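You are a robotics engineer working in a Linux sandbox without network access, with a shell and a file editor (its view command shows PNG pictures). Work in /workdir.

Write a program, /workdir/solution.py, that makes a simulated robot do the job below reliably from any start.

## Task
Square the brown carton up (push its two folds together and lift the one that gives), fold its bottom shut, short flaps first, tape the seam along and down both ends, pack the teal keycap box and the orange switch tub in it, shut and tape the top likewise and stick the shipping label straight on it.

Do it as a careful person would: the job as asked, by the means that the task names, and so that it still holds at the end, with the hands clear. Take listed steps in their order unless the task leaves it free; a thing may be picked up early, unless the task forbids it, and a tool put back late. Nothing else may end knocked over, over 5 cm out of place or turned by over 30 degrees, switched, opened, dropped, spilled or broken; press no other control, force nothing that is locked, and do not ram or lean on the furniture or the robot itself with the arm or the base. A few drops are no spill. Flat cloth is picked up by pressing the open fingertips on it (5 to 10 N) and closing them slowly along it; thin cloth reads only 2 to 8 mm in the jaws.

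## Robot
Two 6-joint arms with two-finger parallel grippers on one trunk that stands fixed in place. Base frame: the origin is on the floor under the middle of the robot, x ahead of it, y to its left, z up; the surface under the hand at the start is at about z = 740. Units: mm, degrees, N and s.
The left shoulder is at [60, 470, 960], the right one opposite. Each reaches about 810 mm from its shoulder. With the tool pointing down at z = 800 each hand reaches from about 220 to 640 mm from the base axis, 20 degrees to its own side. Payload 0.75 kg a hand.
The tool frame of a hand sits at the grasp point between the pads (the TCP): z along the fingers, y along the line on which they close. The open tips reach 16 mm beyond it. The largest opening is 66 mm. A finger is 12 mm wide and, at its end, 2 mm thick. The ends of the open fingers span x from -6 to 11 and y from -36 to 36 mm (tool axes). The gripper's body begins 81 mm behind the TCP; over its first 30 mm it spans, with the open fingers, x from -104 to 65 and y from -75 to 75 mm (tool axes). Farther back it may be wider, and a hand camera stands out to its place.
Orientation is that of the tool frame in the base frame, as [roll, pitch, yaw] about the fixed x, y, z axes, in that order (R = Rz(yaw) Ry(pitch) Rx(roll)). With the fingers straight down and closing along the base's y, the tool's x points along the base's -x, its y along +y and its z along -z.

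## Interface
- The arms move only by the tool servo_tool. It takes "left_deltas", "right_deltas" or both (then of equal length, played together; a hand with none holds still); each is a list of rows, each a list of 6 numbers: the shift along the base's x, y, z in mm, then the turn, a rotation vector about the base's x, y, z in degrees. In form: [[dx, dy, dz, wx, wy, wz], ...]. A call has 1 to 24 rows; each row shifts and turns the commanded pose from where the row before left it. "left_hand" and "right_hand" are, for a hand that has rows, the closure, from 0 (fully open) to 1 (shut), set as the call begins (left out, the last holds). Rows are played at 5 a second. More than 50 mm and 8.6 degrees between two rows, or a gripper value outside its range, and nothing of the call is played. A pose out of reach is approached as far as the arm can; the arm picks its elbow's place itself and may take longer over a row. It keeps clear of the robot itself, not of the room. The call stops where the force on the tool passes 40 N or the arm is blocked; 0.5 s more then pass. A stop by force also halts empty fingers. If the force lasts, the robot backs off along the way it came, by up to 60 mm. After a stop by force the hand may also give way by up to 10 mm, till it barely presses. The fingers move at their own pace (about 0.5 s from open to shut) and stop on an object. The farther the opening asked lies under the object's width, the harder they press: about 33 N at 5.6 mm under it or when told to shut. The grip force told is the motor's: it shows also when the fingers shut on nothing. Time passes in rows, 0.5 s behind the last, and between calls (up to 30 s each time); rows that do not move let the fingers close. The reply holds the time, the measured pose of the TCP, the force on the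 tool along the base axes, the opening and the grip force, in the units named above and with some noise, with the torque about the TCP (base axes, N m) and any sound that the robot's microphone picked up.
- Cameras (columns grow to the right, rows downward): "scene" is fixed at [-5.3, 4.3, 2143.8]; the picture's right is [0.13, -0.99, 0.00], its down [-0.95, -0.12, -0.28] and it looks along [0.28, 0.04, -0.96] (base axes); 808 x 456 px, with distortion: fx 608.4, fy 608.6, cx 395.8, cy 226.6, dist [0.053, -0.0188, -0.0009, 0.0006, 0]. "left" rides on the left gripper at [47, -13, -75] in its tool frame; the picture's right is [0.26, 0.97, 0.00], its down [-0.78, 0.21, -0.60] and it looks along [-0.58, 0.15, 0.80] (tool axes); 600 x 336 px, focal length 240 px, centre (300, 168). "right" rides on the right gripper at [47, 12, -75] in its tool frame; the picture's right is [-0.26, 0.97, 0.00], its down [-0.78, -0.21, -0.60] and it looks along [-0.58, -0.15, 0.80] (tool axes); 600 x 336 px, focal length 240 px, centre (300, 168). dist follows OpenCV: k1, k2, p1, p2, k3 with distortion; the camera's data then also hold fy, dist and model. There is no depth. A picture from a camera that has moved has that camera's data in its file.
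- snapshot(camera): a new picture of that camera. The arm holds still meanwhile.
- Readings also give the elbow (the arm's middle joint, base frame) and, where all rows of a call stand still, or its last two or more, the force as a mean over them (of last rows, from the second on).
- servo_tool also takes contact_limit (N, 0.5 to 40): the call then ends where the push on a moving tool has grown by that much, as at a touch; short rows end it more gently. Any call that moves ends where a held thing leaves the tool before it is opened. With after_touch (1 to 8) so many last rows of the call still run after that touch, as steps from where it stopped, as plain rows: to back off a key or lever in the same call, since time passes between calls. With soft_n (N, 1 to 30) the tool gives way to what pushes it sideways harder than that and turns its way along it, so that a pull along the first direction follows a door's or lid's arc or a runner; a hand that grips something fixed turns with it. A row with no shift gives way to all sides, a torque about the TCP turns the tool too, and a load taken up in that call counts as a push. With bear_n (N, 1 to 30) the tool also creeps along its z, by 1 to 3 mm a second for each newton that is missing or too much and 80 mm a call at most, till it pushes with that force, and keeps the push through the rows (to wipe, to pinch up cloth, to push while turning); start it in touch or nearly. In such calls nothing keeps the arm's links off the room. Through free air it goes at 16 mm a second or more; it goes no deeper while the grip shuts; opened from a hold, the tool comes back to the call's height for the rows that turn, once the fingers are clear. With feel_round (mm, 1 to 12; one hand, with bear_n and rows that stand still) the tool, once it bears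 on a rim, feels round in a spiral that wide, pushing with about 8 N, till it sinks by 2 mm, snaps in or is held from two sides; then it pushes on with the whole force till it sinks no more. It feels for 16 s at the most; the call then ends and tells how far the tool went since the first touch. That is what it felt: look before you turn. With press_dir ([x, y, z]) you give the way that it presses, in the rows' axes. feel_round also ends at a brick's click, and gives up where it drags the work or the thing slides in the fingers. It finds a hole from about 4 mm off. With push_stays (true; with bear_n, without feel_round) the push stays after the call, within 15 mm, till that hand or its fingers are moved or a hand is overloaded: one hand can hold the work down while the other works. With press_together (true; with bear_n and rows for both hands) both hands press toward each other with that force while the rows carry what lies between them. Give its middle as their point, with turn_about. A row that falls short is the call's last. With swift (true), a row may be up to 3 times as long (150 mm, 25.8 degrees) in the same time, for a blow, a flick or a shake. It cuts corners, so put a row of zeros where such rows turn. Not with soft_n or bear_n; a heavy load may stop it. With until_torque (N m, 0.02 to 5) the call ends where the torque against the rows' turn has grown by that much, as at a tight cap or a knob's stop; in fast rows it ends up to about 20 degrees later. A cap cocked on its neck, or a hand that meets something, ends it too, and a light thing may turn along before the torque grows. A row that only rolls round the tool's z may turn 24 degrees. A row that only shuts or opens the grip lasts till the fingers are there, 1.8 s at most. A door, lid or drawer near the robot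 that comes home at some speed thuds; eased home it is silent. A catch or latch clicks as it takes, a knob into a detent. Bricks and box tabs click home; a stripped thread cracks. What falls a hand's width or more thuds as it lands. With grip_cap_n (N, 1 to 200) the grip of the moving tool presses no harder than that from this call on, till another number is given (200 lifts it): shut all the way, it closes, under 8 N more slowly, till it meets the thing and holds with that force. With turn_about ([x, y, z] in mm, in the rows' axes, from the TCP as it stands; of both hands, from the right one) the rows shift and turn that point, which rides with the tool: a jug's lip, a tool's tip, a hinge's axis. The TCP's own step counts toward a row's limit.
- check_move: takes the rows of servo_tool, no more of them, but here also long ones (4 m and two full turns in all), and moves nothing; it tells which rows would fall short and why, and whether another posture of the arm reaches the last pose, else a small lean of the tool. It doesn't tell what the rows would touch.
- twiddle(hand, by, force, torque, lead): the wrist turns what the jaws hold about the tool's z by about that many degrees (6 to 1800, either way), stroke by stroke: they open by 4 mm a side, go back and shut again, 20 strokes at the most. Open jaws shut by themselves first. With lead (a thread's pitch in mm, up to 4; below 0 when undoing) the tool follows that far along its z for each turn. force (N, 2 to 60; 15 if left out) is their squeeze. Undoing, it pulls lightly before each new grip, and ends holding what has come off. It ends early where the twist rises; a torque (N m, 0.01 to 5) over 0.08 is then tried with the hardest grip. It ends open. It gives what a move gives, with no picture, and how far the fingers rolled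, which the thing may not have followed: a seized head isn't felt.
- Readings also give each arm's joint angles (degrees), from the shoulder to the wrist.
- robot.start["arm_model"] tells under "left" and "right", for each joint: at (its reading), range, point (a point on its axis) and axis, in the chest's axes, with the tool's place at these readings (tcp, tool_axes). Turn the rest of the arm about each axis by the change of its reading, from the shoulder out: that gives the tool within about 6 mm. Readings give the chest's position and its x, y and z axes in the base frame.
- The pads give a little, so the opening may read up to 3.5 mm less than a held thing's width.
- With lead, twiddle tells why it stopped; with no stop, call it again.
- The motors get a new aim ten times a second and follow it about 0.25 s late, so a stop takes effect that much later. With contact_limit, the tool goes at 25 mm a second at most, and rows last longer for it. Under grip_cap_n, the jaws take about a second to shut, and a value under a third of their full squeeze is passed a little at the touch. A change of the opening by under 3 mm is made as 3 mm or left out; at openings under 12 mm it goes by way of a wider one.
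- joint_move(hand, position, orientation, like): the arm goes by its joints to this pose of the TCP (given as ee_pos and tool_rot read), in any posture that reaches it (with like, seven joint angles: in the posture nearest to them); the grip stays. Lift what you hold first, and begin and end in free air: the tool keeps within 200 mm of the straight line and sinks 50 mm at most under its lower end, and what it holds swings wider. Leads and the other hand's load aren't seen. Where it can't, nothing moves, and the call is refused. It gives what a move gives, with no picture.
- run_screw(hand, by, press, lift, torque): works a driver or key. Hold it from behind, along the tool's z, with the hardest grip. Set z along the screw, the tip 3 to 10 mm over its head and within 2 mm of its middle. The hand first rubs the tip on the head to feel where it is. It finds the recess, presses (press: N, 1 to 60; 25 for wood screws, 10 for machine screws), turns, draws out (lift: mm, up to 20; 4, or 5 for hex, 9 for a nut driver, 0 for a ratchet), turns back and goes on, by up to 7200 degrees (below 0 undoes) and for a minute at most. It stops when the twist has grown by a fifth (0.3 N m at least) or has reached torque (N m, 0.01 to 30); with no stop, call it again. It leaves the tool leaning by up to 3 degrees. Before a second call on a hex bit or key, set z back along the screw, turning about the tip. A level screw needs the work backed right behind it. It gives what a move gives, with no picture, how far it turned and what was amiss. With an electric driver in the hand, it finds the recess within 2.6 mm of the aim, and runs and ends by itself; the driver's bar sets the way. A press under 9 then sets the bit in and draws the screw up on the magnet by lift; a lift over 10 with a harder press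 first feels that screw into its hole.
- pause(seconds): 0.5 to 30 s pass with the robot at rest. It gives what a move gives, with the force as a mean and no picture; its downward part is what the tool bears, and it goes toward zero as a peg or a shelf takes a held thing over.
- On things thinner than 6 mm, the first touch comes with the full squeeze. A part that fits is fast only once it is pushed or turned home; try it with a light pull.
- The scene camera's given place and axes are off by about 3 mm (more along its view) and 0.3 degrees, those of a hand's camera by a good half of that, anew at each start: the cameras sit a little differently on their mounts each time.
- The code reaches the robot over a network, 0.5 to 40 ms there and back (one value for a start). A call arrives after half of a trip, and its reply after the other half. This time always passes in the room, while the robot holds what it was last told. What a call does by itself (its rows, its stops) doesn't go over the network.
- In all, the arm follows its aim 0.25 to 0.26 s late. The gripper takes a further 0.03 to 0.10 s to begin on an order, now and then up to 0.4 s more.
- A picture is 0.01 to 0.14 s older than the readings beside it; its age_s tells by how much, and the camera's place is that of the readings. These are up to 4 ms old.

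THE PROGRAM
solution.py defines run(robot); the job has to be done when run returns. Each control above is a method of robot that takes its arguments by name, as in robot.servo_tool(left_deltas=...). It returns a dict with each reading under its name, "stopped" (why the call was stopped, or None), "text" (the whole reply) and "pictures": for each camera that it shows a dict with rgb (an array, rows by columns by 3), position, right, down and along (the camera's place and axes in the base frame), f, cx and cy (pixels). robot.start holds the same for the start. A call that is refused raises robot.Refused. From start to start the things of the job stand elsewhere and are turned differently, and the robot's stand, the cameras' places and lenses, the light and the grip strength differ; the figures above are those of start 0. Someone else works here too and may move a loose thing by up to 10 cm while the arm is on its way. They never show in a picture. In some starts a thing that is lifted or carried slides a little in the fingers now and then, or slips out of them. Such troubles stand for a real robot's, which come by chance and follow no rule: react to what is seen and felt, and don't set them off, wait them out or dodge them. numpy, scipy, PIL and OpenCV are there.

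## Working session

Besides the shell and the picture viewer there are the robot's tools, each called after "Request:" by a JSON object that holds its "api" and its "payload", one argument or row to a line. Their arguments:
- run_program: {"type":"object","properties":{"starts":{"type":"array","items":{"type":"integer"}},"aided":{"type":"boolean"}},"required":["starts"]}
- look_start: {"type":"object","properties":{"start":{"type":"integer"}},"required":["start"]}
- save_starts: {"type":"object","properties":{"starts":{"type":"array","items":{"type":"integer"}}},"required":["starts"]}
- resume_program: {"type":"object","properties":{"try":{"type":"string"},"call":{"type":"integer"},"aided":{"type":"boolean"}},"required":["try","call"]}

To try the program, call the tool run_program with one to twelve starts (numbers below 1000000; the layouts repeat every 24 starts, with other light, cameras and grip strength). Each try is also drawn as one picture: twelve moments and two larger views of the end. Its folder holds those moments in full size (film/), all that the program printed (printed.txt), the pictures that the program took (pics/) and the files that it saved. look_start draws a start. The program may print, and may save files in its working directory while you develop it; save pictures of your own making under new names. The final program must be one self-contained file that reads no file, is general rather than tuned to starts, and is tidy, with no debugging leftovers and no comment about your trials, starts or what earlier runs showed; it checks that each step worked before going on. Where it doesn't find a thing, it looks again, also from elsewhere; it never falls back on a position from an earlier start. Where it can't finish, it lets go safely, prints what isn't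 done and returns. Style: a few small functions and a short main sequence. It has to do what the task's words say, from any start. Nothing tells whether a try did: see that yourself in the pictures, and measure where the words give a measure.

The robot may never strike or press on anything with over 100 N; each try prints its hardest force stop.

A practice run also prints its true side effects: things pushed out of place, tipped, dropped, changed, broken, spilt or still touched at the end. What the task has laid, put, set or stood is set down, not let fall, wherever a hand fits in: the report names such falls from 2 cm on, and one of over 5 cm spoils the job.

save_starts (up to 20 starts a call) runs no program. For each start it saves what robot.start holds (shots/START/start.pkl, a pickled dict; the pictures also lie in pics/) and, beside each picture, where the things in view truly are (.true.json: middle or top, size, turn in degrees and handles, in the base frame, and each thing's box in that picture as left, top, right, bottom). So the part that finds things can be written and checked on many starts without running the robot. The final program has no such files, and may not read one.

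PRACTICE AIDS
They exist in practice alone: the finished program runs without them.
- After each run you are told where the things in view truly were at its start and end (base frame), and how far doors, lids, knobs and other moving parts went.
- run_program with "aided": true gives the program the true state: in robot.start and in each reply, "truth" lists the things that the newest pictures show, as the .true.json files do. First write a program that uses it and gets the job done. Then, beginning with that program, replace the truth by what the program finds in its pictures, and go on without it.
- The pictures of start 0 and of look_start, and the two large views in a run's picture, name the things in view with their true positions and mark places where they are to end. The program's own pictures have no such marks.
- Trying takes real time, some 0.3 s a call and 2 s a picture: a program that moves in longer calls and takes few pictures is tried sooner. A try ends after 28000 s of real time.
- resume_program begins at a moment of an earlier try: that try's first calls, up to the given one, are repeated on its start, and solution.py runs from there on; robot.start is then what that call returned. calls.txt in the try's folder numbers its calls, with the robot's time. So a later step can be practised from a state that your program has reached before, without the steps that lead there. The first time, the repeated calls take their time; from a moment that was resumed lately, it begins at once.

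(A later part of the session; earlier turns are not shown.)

```bash
cd /workdir; ls; wc s2/*.py; cat s2/f_job.py
```

```text
an.py
ba0.pkl
ba0.py
ba1.py
ba13.pkl
ba3.pkl
boxfit.py
cal
dr.sh
dry.py
e1.py
ed.py
ex
fr.py
fr2.py
fr3.py
g_.py
getlay.py
h_.py
kin.py
lay
lay.py
lc.sh
lg.sh
lib0.py
m0.npy
m13.npy
m3.npy
mk.sh
mont.py
off.py
pics
post.sh
qs.py
rl.sh
runs
s2
s2_072
s2_078
s2_085
s2_094
s2_095
sh.py
shots
solution.py
src
start0
t1.py
t10.py
t2.py
t3.py
t4.py
t5.py
t6.py
t7.py
t8.py
t9.py
t_blk.py
t_cal.py
t_col.py
t_d.py
t_f.py
t_g.py
t_h.py
t_k.py
t_l.py
t_l1.py
t_o.py
t_pack.py
t_s.py
t_turn.py
t_v.py
t_x.py
tp.sh
ts.py
v
   177    689   4950 s2/a_geom.py
   180    976   8653 s2/b_arm.py
   156   1041   7744 s2/c_plan.py
   183   1140   8815 s2/d_cam.py
   328   2381  17831 s2/e_see.py
   702   4203  33770 s2/f_job.py
   494   3027  23643 s2/g_tape.py
    39    123   1265 s2/h_main.py
   138   1421  10993 s2/z_dev.py
  2397  15001 117664 total


# ---------------------------------------------------------------- helpers of the steps

def hand(point, along, closing, tip=TIP):
    return tip_at(vec(*point), aim(along, closing), tip)


def pushing(frame, T, *force):
    """A goal from a pose and a force that are both given in a frame."""
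    return frame @ T, frame[:3, :3] @ vec(*force)


def together(goals):
    """Paths for some arms, from a list of their joint goals."""
    return {arm: [goal[arm] for goal in goals] for arm in goals[0]}


def poses_of(goals):
    return {arm: goal[0] for arm, goal in goals.items()}


def withdraw(rig):
    """Let go of whatever the hands pinch or press, and draw them back. What they carry is lifted."""
    for arm in rig.arms:
        back = UP if len(arm.held) else -arm.pose[:3, 2]
        ways = back, unit(UP + back), UP, unit(shoulder(arm.side) + 400 * UP - origin(arm.pose))
        away = [T for T in (shifted(arm.pose, way * 70) for way in ways) if arm.room(arm.joints(T)) > 2]
        with contextlib.suppress(Failed):
            if arm.opening > 1.5 and not len(arm.held):
                rig.grip({arm: min(arm.opening + 20, OPEN)})
            rig.move({arm: (away + [arm.target])[0]}, step=12)


def persist(rig, step, *arguments, tries=4, look=True):
    """Do a step; where it goes wrong, draw back, look at the carton and do it anew."""
    for attempt in range(1, tries + 1):
        try:
            put_gun_back(rig)
            if look and attempt > 1 and rig.carton and FLAT not in rig.places:
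                observe(rig, skew=12)
            return step(rig, *arguments)
        except Failed as trouble:
            trouble_note(step, trouble)  # DEV
            withdraw(rig)
            if attempt == tries:
                raise
            print(f"{trouble}: trying again")


def reaching(rig, arm, choices, **details):
    """A need for site_scores: an arm has to reach one of some lists of poses, which are given in the site's frame."""
    return lambda sites: margins(rig, arm, sites[:, None, None] @ choices, **details)


def site_scores(sites, needs, cost):
    """For some frames, how well the worst need is met there. A need gives the margins of its choices at each frame."""
    score = 10 - cost
    for need in needs:
        hopeful = score > -50
        score[hopeful] = np.minimum(score[hopeful], need(sites[hopeful]).max(1) - cost[hopeful])
    site_note(sites, score, needs)  # DEV
    return score


def better_site(rig, scores_at, here, *ranges, tolerance=5):
    """The best of all sites in some ranges of x, y and yaw; None if the present place is about as good."""
    sites = np.r_[[here], level(*combinations(*ranges))]
    scores = scores_at(rig, sites)
    return sites[scores.argmax()] if scores[0] < scores.max() - tolerance else None


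def remoteness(sites, x, y, yaw, per_degree):
    return norm(vec(origin(sites)[:, 0] - x, origin(sites)[:, 1] - y, per_degree * wrap(yaw_of(sites) - yaw))) / 25


def footprint_gaps(rig, frames, half_length, half_width, but=(), height=15):
    """How far a rectangle keeps from everything but the table's top, at each of some frames."""
    outline = dashed(rectangle(-half_length, half_length, -half_width, half_width, height))[::2, 0]
    return distances(apply(frames, outline), surroundings(rig, but)[1:]).min(-1)


# ---------------------------------------------------------------- carrying the keycap box and the tub

HOVER = 125
WIDTHS = {KEYCAPS: 48, TUB: 51}
GRASPS = {KEYCAPS: [tip_at(vec(x, 0, 15), rot_z(turn) @ rot_y(180 + tilt))
                    for x in (-15, 0, 15) for turn in (0, 180) for tilt in (-20, -10, 0, 10, 20)],
          TUB: [pose((0, 0, 50), rot_z(turn) @ rot_y(180 + tilt)) for turn in range(0, 360, 30) for tilt in (-20, -10, 0, 10)]}
SHAPES = {KEYCAPS: [(x, 0, 16, 26) for x in (-45, -15, 15, 45)], TUB: [(0, 0, 20, 30), (0, 0, 42, 30)]}


def in_tool(grasp, spheres):
    return np.c_[apply(inverse(grasp), np.array(spheres)[:, :3]), np.array(spheres)[:, 3]]


def approach(rig, arm, name, plan):
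    """Hover over a thing until it shows where the plan has it. plan makes a list of poses that begins with the grasp."""
    for _ in range(4):
        expected = rig.places[name]
        poses = plan(expected)
        found = locate(rig, name, views_from(rig, {arm: raised(poses[0], HOVER)}))
        period = {KEYCAPS: 180, TUB: 1e-3}.get(name, 360)
        turn = wrap(yaw_of(found) - yaw_of(expected), period)
        rig.places[name] = found = pose(origin(found), rot_z(yaw_of(expected) + turn))
        if norm(origin(found) - origin(expected)) < 15 and abs(turn) < 10 and norm(origin(arm.pose) - origin(poses[0])) < 140:
            return [found @ inverse(expected) @ poses[0], *poses[1:]]
    raise Failed(f"the {name} does not stay in one place")


def check_grip(arm, name, width):
    if abs(arm.opening - width) > 6:
        arm.hold()
        raise Failed(f"the {name} is not in the fingers")


def hover_over_carton(rig, T):
    """Bring the right hand's load to a pose over the carton and see whether that is still there. Returns how it was moved."""
    start = rig.carton.frame
    for _ in range(3):
        moved = rig.carton.frame @ inverse(start)
        travel(rig, {rig.right: moved @ T})
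        found = rig.carton.sought(views_of_carton(rig))
        if not found or norm(difference(rig.carton.frame, found.frame)) < 8:
            return moved
        rig.carton = found
    raise Failed("the carton does not stay in one place")


def set_down(rig, arm, name, put, entry, spare):
    rig.settle(arm)
    rig.follow({arm: [raised(put, 45), raised(put, 22)]}, step=15)
    rig.settle(arm)
    check_grip(arm, name, WIDTHS[name])
    rig.move({arm: put}, step=6)
    arm.hold()
    rig.grip({arm: min(WIDTHS[name] + spare, OPEN)})
    rig.follow({arm: [raised(put, 45), shifted(put, entry)]}, step=15)


def carry(rig, arm, name, goals, entry=60 * UP, spare=15):
    """Pick a thing up and set it down at the best of some poses, to which it comes from a given offset."""
    around, grasps = rig.carton.blocks() if rig.carton else [], np.array(GRASPS[name])
    puts = np.array(goals) @ grasps[:, None]
    scores = margins(rig, arm, np.stack([puts, raised(puts, 45), shifted(puts, entry)], 2), [around] * 3, WIDTHS[name] + spare, [name])

    def plan(place):
        picks = np.stack([raised(place @ grasps, up) for up in (0, HOVER)], 1)
        both = np.minimum(margins(rig, arm, picks, [around], OPEN, [name]), scores.max(1))
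        best = pick_best(arm, both)
        return picks[best, 0], puts[best, scores[best].argmax()]

    pick, put = approach(rig, arm, name, plan)
    grasp = inverse(rig.places[name]) @ pick
    rig.move({arm: raised(pick, 45)})
    rig.settle(arm)
    rig.move({arm: pick}, step=10)
    rig.grip({arm: 0})
    check_grip(arm, name, WIDTHS[name])
    arm.hold(in_tool(grasp, SHAPES[name]))
    place = rig.places.pop(name)
    try:
        rig.move({arm: raised(pick, 50)}, step=15)
        if rig.carton:
            put = hover_over_carton(rig, shifted(put, entry)) @ put
        else:
            travel(rig, {arm: shifted(put, entry)})
        set_down(rig, arm, name, put, entry, spare)
        place = put @ inverse(grasp)
    except Failed:
        if len(arm.held):
            withdraw(rig)
            travel(rig, {arm: raised(pick, 60)})
            set_down(rig, arm, name, pick, 60 * UP, spare)
        raise
    finally:
        rig.places[name] = place


def free_spots(rig, name, xs, ys, wish, arms):
    """Poses for a thing near a wished place, on the bare table or on the flat carton, within reach of some arms."""
    spots = level(*combinations(xs, ys, range(0, 180, 30)))
    half = vec(*THINGS[name].boxes[0][1][:2])
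    things = [block(T, (-75, -65, -9), (100, 65, 9)) for T in rig.places.values()]
    clutter = rig.clutter[(distances(rig.clutter, things) > 0) & (rig.clutter[:, 1] < ys[-1] + 120)][::3]
    bare = (np.abs(apply(inverse(spots), clutter)[..., :2]) - half).max(-1).min(-1)
    on_flat = (np.abs(apply(inverse(rig.places.get(FLAT, np.eye(4))), origin(spots))[:, :2]) < (175, 115) - half[0]).all(1)
    gap = np.where(on_flat, np.minimum(footprint_gaps(rig, spots, *half, [name, FLAT]), 55), footprint_gaps(rig, spots, *half, [name]))
    stretch = sum(np.maximum(norm((origin(spots) - shoulder(arm.side))[:, :2]) - 570, 0) for arm in arms)
    best = (np.minimum(np.minimum(bare, 25), gap - 45) - norm(origin(spots)[:, :2] - wish) / 8 - stretch).argmax()
    return [spots[best] @ pose((0, 0, 9 * on_flat[best]), rot_z(turn)) for turn in range(0, 360, 180 if name == KEYCAPS else 45)]


def set_aside(rig, name):
    """Move a thing to the right of where the carton is handled, by way of the left hand if need be."""
    picks = np.stack([raised(rig.places[name] @ np.array(GRASPS[name]), up) for up in (0, HOVER)], 1)
    if margins(rig, rig.right, picks, (), OPEN, [name]).max() < 3:
        spots = free_spots(rig, name, np.arange(rig.edge + 40, 520, 20), range(-140, 100, 20), (380, -20), rig.arms)
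        carry(rig, rig.left, name, spots)
        park(rig, rig.left)
    wish = (rig.edge + 130, -330) if name == KEYCAPS else (rig.edge + 260, -330)
    carry(rig, rig.right, name, free_spots(rig, name, np.arange(rig.edge + 40, 620, 20), range(-440, -230, 20), wish, [rig.right]))


# ---------------------------------------------------------------- squaring the carton up

PAD = vec(2.5, -33, 16)  # the end of one finger of the open hand
FRONT_WALL = pose((-75, 0, 0))  # the middle of the wall that stays on the table, in the flat carton's frame
CLAMP_SPINS = vec(0, 180, -30, 30, 150, 210)


def fold_poses(gap, heights=(3, 6), angle=0):
    """The left hand as a stop at one fold and a right finger at the other, which is lifted by an angle."""
    late, tilt, radius = max(0, angle - 30) / 60, 25 + angle / 4, gap + np.interp(angle, (9, 16, 45, 90), (149, 147, 145, 146))
    return (hand((-107 - gap, 0, heights[0]), (sin(tilt), 0, -cos(tilt)), (-1, 0, 0)),
            hand((105 + radius * cos(angle), 0, radius * sin(angle) + heights[1] * (1 - late)),
                 (-sin(20 - 13 * late), .55 * late, -cos(20 - 13 * late)), (-1, 0, 0), PAD))


def wedge_pose(angle):
    """The left hand as it bends a short bottom flap into the lying carton."""
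    way = 5 + angle / 2.8
    return hand((-105 + 52 * sin(angle) - 7 * cos(angle), -45 - 52 * cos(angle) - 7 * sin(angle), 45),
                (cos(way) * sin(60), sin(way) * sin(60), -cos(60)), (-1, 0, 0))


def clamp_pose(side, gap, spin, lying=False):
    """An open hand against a short wall, in a frame in the middle of the carton, which leans to the right as it lies."""
    tilt = 10 * (lying and side > 0)
    return hand((-side * (105 + gap), 0, 0), (side * cos(tilt), 0, -sin(tilt)), rot_x(spin) @ UP)


def standing_way(wall, skew=10):
    """Frames of the carton's middle from lying to standing."""
    lying = wall @ pose((90 * sin(skew), -10, 92))
    standing = shifted(lying, (10, 0, 39)) @ pose(axes=rot_x(-90))
    return [lying, *(raised(lying, 120) @ pose(axes=rot_x(-15 * k)) for k in range(7)), raised(standing, 15), raised(standing, -2)]


def clamp_choices(side, way):
    stations = (1, 45), (0, 45), (0, 0), (3, 0), (5, 0), (-1, 0), (-1, 40), (-3, 50)
    return np.array([[way[i] @ clamp_pose(side, gap, spin, i == 0) for i, gap in stations] for spin in CLAMP_SPINS])


def squaring_scores(rig, sites):
    def need(arm, choices, opening):
        return reaching(rig, arm, np.array(choices), opening=opening, but=[FLAT])

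    needs = [need(rig.left, [FRONT_WALL @ [fold_poses(16, (12, 0))[0], wedge_pose(0), wedge_pose(115)]], 0),
             need(rig.right, [FRONT_WALL @ [fold_poses(16, (0, 12))[1], fold_poses(0, angle=90)[1]]], OPEN)]
    needs += [need(arm, clamp_choices(arm.side, standing_way(FRONT_WALL)), OPEN) for arm in rig.arms]
    cramped = np.maximum(12 - np.minimum(footprint_gaps(rig, sites, 181, 120, [FLAT]), origin(sites)[:, 0] - rig.edge - 90), 0)
    return site_scores(sites, needs, cramped + remoteness(sites, 380, 110, -100, 7))


PRESS_POINTS = vec(*combinations((-160, -80, 15, 90, 160), (-95, 0, 95)), 9)  # on the flat carton


def press_pose(arm, points):
    """The shut hand on level things, leaning a little so that it reaches both near and far."""
    x, y, _ = np.moveaxis(points - shoulder(arm.side), -1, 0)
    lean = np.interp(np.hypot(x, y), (250, 600), (8, -12))
    return tip_at(points, rot_z(bearing(x, y)) @ rot_y(lean) @ rot_z(-bearing(x, y)) @ rot_y(180))


def press_pairs(rig, frames, spare=0):
    """For poses of the flat carton: with which pairs of points under the left and right hands it can be turned."""
    points = np.float32(apply(frames, PRESS_POINTS))
    left, right = ((np.abs(norm((points - shoulder(arm.side))[..., :2]) - 440) < 195 - spare) & (points[..., 0] > rig.edge + 8 + spare)
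                   for arm in rig.arms)
    return (left[..., :, None] & right[..., None, :] & (points[..., :, None, 1] - points[..., None, :, 1] > 120 + spare)
            & (norm(PRESS_POINTS[:, None] - PRESS_POINTS) > 230))


def sliding_way(rig, start, goal):
    """Poses through which the flat carton can slide to a goal without touching anything."""
    start, goal = (np.r_[origin(T)[:2], yaw_of(T)] for T in (start, goal))
    start[2] = goal[2] + wrap(start[2] - goal[2])
    states = vec(*np.meshgrid(goal[0] + 15 * np.arange(-6, 20), goal[1] + 15 * np.arange(-14, 26),
                              np.linspace(goal[2], start[2], int(abs(start[2] - goal[2]) / 9) + 2), indexing="ij"))
    frames, moves = level(*np.moveaxis(states, -1, 0)), list(itertools.product((-1, 0, 1), repeat=3))
    clear = np.minimum(footprint_gaps(rig, frames, 181, 120, [FLAT]), states[..., 0] - rig.edge - 50)
    pairs = np.packbits(press_pairs(rig, frames, 12).reshape(*clear.shape, -1), -1)
    tolls = [(1 + np.maximum(20 - clear, 0) ** 2 / 30) * (norm(move) or 1e6)
             + 500 * abs(move[2]) * ~(pairs & np.roll(pairs, np.negative(move), (0, 1, 2))).any(-1) for move in moves]
    rest = np.full(clear.shape, 1e9)
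    rest[6, 14, 0] = 0
    for _ in range(70):
< truncated lines 376-463 >
...tep=6)
    raise Failed("no fold of the flat carton gives")


def wedge_open(rig, wall):
    """While the right finger holds the walls up, bend a short flap in so that they stay so."""
    left, right = rig.arms
    rig.move({right: pushing(wall, fold_poses(-6, (0, 0), 90)[1], -2, 0, -24)}, step=6)
    rig.move({left: wall @ shifted(fold_poses(0, angle=90)[0], (-35, 0, 67))})
    rig.move({left: wall @ shifted(wedge_pose(0), (-30, 0, 40))}, by_joints=True)
    rig.move({left: wall @ shifted(wedge_pose(0), (-12, 0, 0))})
    rig.follow({left: [pushing(wall, wedge_pose(angle), *vec(cos(angle), sin(angle), 0) * min(3, angle / 10))
                       for angle in range(0, 116, 23)]}, step=10, batch=3)
    rig.follow({left: [wall @ T for T in (*map(wedge_pose, (85, 55, 20)), shifted(wedge_pose(0), (-30, 0, 40)))]}, step=15)
    rig.move({right: shifted(right.pose, wall[:3, :3] @ (10, 0, 20))}, step=8)
    rig.move({right: shifted(right.pose, wall[:3, :3] @ (40, 0, 50))})


def square_up(rig):
    rig.carton = None
    wall = push_folds(rig)
    wedge_open(rig, wall)
    rig.carton = LyingCarton(wall, UPSIDE_DOWN, 6, (50, 0, 0, 0))
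    observe(rig, skew=15)
    del rig.places[FLAT]


def stand_up(rig):
    """Take the lying carton between both hands and stand it bottom up."""
    carton = rig.carton
    if not isinstance(carton, LyingCarton):
        return
    lying, *_, standing = way = standing_way(raised(carton.frame, -carton.top), carton.skew)
    spins = {arm: CLAMP_SPINS[best_of(rig, arm, clamp_choices(arm.side, way), (), OPEN, cost=6 * np.abs(sin(CLAMP_SPINS)))]
             for arm in rig.arms}

    def both(frame, gap, push=0):
        return {arm: pushing(frame, clamp_pose(arm.side, gap, spins[arm], frame is lying), arm.side * push, 0, 0) for arm in rig.arms}

    travel(rig, poses_of(both(way[1], 45)), OPEN)
    rig.move(both(lying, 45))
    rig.follow(together([both(lying, 0), both(lying, 0, 9)]), step=8)
    rig.carton = Carton(standing @ pose((0, 0, -17), rot_x(90) @ rot_z(180)), UPSIDE_DOWN, carton.skew, carton.flaps)
    rig.follow(together([both(frame, 0, 9) for frame in way[1:-1]]), step=15, turn=6, batch=12)
    rig.follow(together([both(standing, 0, 9), both(raised(standing, 2), 6)]), step=5)
    rig.follow(together([both(raised(standing, 5), 40), both(way[-3], 50)]), step=15)
    try:
        observe(rig, skew=15)
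    except Failed:
        rig.carton = carton
        raise


# ---------------------------------------------------------------- moving the standing carton

def crampedness(rig, sites, half_length=109):
    return np.maximum(25 - np.minimum(footprint_gaps(rig, sites, half_length, 79), origin(sites)[:, 0] - rig.edge - 65), 0)


def swivel(rig, way):
    """Draw the open carton along a way by a long flap."""
    arm, carton = rig.left, rig.carton
    which = RIGHT if carton.flaps[LEFT] > 25 else LEFT
    flap = inverse(carton.frame) @ carton.flap(which, carton.flaps[which])
    pinches = [flap @ pose((0, 0, FLAP - 35), rot_x(tilt) @ aim(-UP, (spin, 0, 0))) for spin in (1, -1) for tilt in (-20, 0, 20)]
    choices = [[way[0] @ pinch @ pose((0, 0, -70)), *(way @ pinch), way[-1] @ pinch @ pose((0, 0, -70))] for pinch in pinches]
    above, *path, away = best_poses(rig, arm, choices, (), 40)
    travel(rig, {arm: above}, 40)
    rig.move({arm: path[0]}, step=15)
    rig.grip({arm: 0})
    rig.follow({arm: path[1:]}, step=12)
    rig.grip({arm: 30})
    rig.move({arm: away})


def side_pose(side, gap, spin, tilt):
    """An open hand against a long wall, in a frame in the middle of the carton."""
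    return tip_at(vec(0, side * (75 + gap), 0), rot_y(spin) @ aim((0, -side, 0), (1, 0, 0)) @ rot_y(tilt))


def slide_shut(rig, way):
    """Slide the shut carton along a way between both open hands."""
    xs, spins, tilts = combinations((0, -40, 40), np.add.outer((0, 180), range(-45, 46, 15)), (25, 40, 52, 63))

    def holds(arm, i, gap=0, up=0):
        against = side_pose(arm.side, gap + 3 + 6 * sin(tilts), spins, arm.side * np.sign(cos(spins)) * tilts)
        return way[i] @ shifted(against, vec(xs, 0, up - 22 - 33 * np.abs(sin(spins))))

    stations = (0, 18, 80), (0, 18), (0,), (len(way) // 2,), (-1,), (-1, 18), (-1, 18, 80)
    best = {arm: best_of(rig, arm, np.stack([holds(arm, *at) for at in stations], 1), (), OPEN, cost=np.abs(xs) / 5)
            for arm in rig.arms}

    def both(i, gap=0, up=0, push=0):
        return {arm: (holds(arm, i, gap, up)[best[arm]], -arm.side * push * way[i][:3, 1]) for arm in rig.arms}

    travel(rig, poses_of(both(0, 18, 80)), OPEN)
    rig.follow(together([both(0, 18), both(0, 8)]), step=15)
    rig.follow(together([both(0), *(both(i, push=7) for i in range(len(way))), both(-1, 6)]), step=8, turn=3, batch=12)
    rig.follow(together([both(-1, 18), both(-1, 18, 80)]), step=15)


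def bring(rig, move, scores_at, yaws):
    """Move the carton until it stands about as well as it can."""
    for attempt in range(5):
        carton = rig.carton
        site = better_site(rig, scores_at, raised(carton.frame, -carton.top), np.arange(max(rig.edge + 100, 320), 440, 12),
                           range(-40, 150, 15), yaws, tolerance=5 + 2 * attempt)
        if site is None:
            return
        move(rig, stepped(carton.frame, difference(carton.frame, raised(site, carton.top)) * np.linspace(0, 1, 6)[:, None]))
        rig.carton = Carton(site, carton.top, carton.skew, carton.flaps)
        observe(rig, skew=abs(carton.skew) + 5)
    raise Failed("the carton does not go where it is needed")


# ---------------------------------------------------------------- folding the flaps

LED = 49  # the angle to which the right long flap is led over the short ones


def sprung(angle):
    """The angle to which a flap springs back from an angle that it was creased to."""
    return np.sign(angle) * np.clip(0.6 * abs(angle) - 7, 0, 70)


def push_along(rig, paths):
    """Lead hands along their paths a little at a time, and give up where they are held back."""
    for first in range(0, len(next(iter(paths.values()))), 2):
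        rig.follow({arm: path[first:first + 2] for arm, path in paths.items()}, step=10)
        if max(norm(origin(arm.pose) - origin(arm.target)) for arm in paths) > 24:
            raise Failed("a flap is stuck")


class Stroke:
    """A plan for a fingertip that pushes a flap to an angle.

    holds are choices for the hand's pose about that fingertip, and force is the push on the flap, outward."""
    opening = 0

    def __init__(self, rig, arm, flap, end, holds, force, obstacles):
        self.arm, self.carton, self.flap, self.holds, self.force = arm, rig.carton, flap, holds, force
        self.begin, self.end = min(rig.carton.flaps[flap], 50), end
        choices = [self.spot(angle) for angle in np.linspace(self.begin, end, 4)] + [self.start(), self.release()[-1]]
        self.holds = holds[best_of(rig, arm, np.stack(choices, 1), [obstacles] * 5, self.opening)]

    def spot(self, angle, off=0, up=0):
        point = self.touch(angle) - (off * np.sign(self.force), 0, 0)
        return shifted(self.holds, apply(self.carton.flap(self.flap, angle), point) + up * UP)

    def start(self):
        return self.spot(self.begin, 20, 50)

    def bend(self):
        return [(self.spot(angle), self.carton.flap(self.flap, angle)[:3, 0] * self.force * min(1, i / 2))
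                for i, angle in enumerate(np.linspace(self.begin, self.end, 10))]

    def release(self):
        angles = np.linspace(self.end, sprung(self.end), 4)[1:]
        return [self.spot(angle, 6 if self.end > 100 else 20) for angle in angles] + [self.spot(angles[-1], 20, 50)]


class Tucking(Stroke):
    """Folds a short flap into the carton."""

    def __init__(self, rig, arm, flap):
        super().__init__(rig, arm, flap, 110, tip_at(0, leaning(10, 20, 28, 36)), -4, own_half(rig.carton, flap))

    def touch(self, angle):
        return vec(4 + max(0, 45 - angle) / 5, 0, 57)


class Wedging(Stroke):
    """Folds the far short flap in between the long walls, which keeps them square, with the inner finger of the open hand.

    The outer finger ends behind the wall, as a stop against the other hand's push."""
    opening = OPEN

    def __init__(self, rig):
        super().__init__(rig, rig.left, FAR, 110, straddles(rig.carton, FAR, (5, 12, 20), range(-20, 21, 5)), -4, own_half(rig.carton, FAR))

    def touch(self, angle):
        return vec(2 + max(0, 30 - angle) / 4, 0, 57 / sin(max(angle, 90)))


class Spreading(Stroke):
    """Bends a long flap outward."""

    def __init__(self, rig, arm, flap):
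        super().__init__(rig, arm, flap, -85, tip_at(0, leaning(10, 20, 28)), 4, own_half(rig.carton, flap))

    def touch(self, angle):
        return vec(-4, 0, 56)


class Shutting(Stroke):
    """Folds a long flap in with the inner finger of the open hand. The outer one ends beside the wall, as a stop."""
    opening = OPEN

    def __init__(self, rig, arm, end):
        flap = LEFT if arm is rig.left else RIGHT
        super().__init__(rig, arm, flap, end, straddles(rig.carton, flap, [20], range(-30, 31, 10)), -5, arm_blocks(rig.other(arm)))

    def touch(self, angle):
        return vec(3 + max(0, -angle) / 3, -30 * self.arm.side, 56)


def own_half(carton, flap):
    """What a hand at a flap has to keep clear of: the neighbouring walls and flaps, and the other hand's half of the carton."""
    return carton.blocks(range(1 - flap % 2, 8, 2)) + [block(carton.flap(flap, 0), (-400, -180, 0), ((-107, -68)[flap % 2], 180, 400))]


def straddles(carton, flap, tilts, leans):
    """Poses of an open hand about its inner fingertip, with the outer one lower and beyond the hinge of a flap."""
    return np.array([tip_at(0, carton.flap(flap, 0)[:3, :3] @ rot_y(tilt) @ aim(-UP, (spin, 0, 0)) @ rot_y(lean), PAD * (1, spin, 1))
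                     for spin in (1, -1) for tilt in tilts for lean in leans])


def push_flaps(rig, strokes, in_turn=False):
    """Push flaps, each with its hand, and let them spring back."""
    travel(rig, {stroke.arm: stroke.start() for stroke in strokes}, {stroke.arm: stroke.opening for stroke in strokes})
    rig.move({stroke.arm: stroke.spot(stroke.begin, 18) for stroke in strokes})
    for group in [[stroke] for stroke in strokes] if in_turn else [strokes]:
        push_along(rig, {stroke.arm: stroke.bend() for stroke in group})
    let_spring(rig, strokes)


def let_spring(rig, strokes):
    rig.wait()
    rig.follow({stroke.arm: stroke.release() for stroke in strokes}, step=14)
    for stroke in strokes:
        rig.carton.flaps[stroke.flap] = sprung(stroke.end)


def pinch_pose(carton, angle, spin, back=0, inward=0):
    """The right hand round the near end of the right long flap."""
    return carton.flap(RIGHT, angle) @ hand((-inward, -56 - back * sin(50), 10 + back * cos(50)), (0, sin(50), -cos(50)), (spin, 0, 0))


def pinch_choices(carton):
    return np.array([[pinch_pose(carton, angle, spin, back) for angle, back in ((-10, 0), (LED, 0), (LED, 100))] for spin in (1, -1)])


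def lead_long_flap(rig, spin):
    """The short flaps stand up enough to block the long ones: hold them down and lead the right long flap over them."""
    (left, right), carton = rig.arms, rig.carton
    first = np.clip(carton.flaps[RIGHT], -15, 20)

    def on_short(axes, angle, off=4, up=0):
        return tip_at(apply(carton.flap(FAR, angle), (off, 8, 50)) + (up - 2) * UP, axes)

    leaned = Carton(carton.frame, carton.top, carton.skew, (90, carton.flaps[LEFT], 90, LED))
    axes = best_axes(rig, left, lambda axes: [on_short(axes, 95), on_short(axes, 50, 15, 50)],
                     [leaned.blocks((1, 5, 7)) + hand_blocks(pinch_pose(carton, LED, spin))], (10, 20, 28))
    above = pinch_pose(carton, first, spin, inward=5)
    travel(rig, {left: on_short(axes, 50, 15, 50), right: raised(above, 90)}, {left: 0, right: 56})
    rig.settle(right)
    push_along(rig, {left: [on_short(axes, 50, 15), on_short(axes, 75), (on_short(axes, 97), -1.5 * UP)],
                     right: [raised(above, 45), raised(above, 18), pinch_pose(carton, first, spin)]})
    rig.move({right: (pinch_pose(carton, 22, spin), -5 * UP)})
    rig.grip({right: 0})
    if right.opening < 1.5:
        raise Failed("the long flap is not between the fingers")
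    rig.follow({right: [(pinch_pose(carton, angle, spin), -down * UP) for angle, down in ((31, 6), (40, 4), (LED, 0))]}, step=10, turn=4, batch=3)
    rig.move({left: on_short(axes, 90, up=100)})
    carton.flaps[[FAR, NEAR, RIGHT]] = 88, 88, LED


def press_flat(rig, arm):
    """Press the long flap on a hand's side flat and keep it so. Returns the stroke."""
    stroke = Shutting(rig, arm, 97)
    travel(rig, {arm: stroke.start()}, OPEN)
    rig.move({arm: stroke.spot(stroke.begin, 18)})
    push_along(rig, {arm: stroke.bend()})
    rig.carton.flaps[stroke.flap] = 90
    return stroke


def crease_long_flaps(rig):
    """Press the long flaps flat in turn, while the other hand holds the short flaps down and the carton in place."""
    (left, right), carton = rig.arms, rig.carton
    if carton.flaps[[LEFT, RIGHT]].max() > 33:
        strokes = [press_flat(rig, arm) for arm in rig.arms[::1 if carton.flaps[LEFT] > carton.flaps[RIGHT] else -1]]
    else:
        spin = (1, -1)[best_of(rig, right, pinch_choices(carton))]
        lead_long_flap(rig, spin)
        strokes = [press_flat(rig, left)]
        rig.move({right: pinch_pose(carton, LED - 8, spin, inward=-9)}, step=3, grips={right: 38})
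        rig.move({right: pinch_pose(carton, LED - 8, spin, 100, -9)}, step=12)
        carton.flaps[RIGHT] = sprung(LED)
        strokes.append(press_flat(rig, right))
    let_spring(rig, strokes)
    carton.flaps[[FAR, NEAR]] = 88


def tuck_short_flaps(rig):
    for _ in range(4):
        angles = rig.carton.flaps
        if angles[[FAR, NEAR]].min() > 52 and abs(rig.carton.skew) < 9:
            return
        slack = rig.carton.top == UPSIDE_DOWN
        push_flaps(rig, [Wedging(rig) if slack else Tucking(rig, rig.left, FAR), Tucking(rig, rig.right, NEAR)], in_turn=slack)
        observe(rig, skew=15)
    raise Failed("the short flaps do not stay folded")


def fold_long_flaps(rig):
    """Crease both long flaps so that they lean far over the short ones."""
    for _ in range(6):
        angles = rig.carton.flaps[[LEFT, RIGHT]]
        if angles.min() > 35:
            return
        bring_to_folding(rig)
        if angles.min() < -18:
            push_flaps(rig, [Shutting(rig, arm, 8) for arm in rig.arms])
        else:
            crease_long_flaps(rig)
        observe(rig)
    raise Failed("the long flaps do not fold over the short ones")


def folding_scores(rig, sites):
    needs = [reaching(rig, rig.right, raised(pinch_choices(Carton(np.eye(4), rig.carton.top)), -TABLE))]
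    return site_scores(sites, needs, crampedness(rig, sites) + remoteness(sites, 380, 45, 26, 12))


def bring_to_folding(rig):
    bring(rig, swivel, folding_scores, range(18, 35, 4))
```

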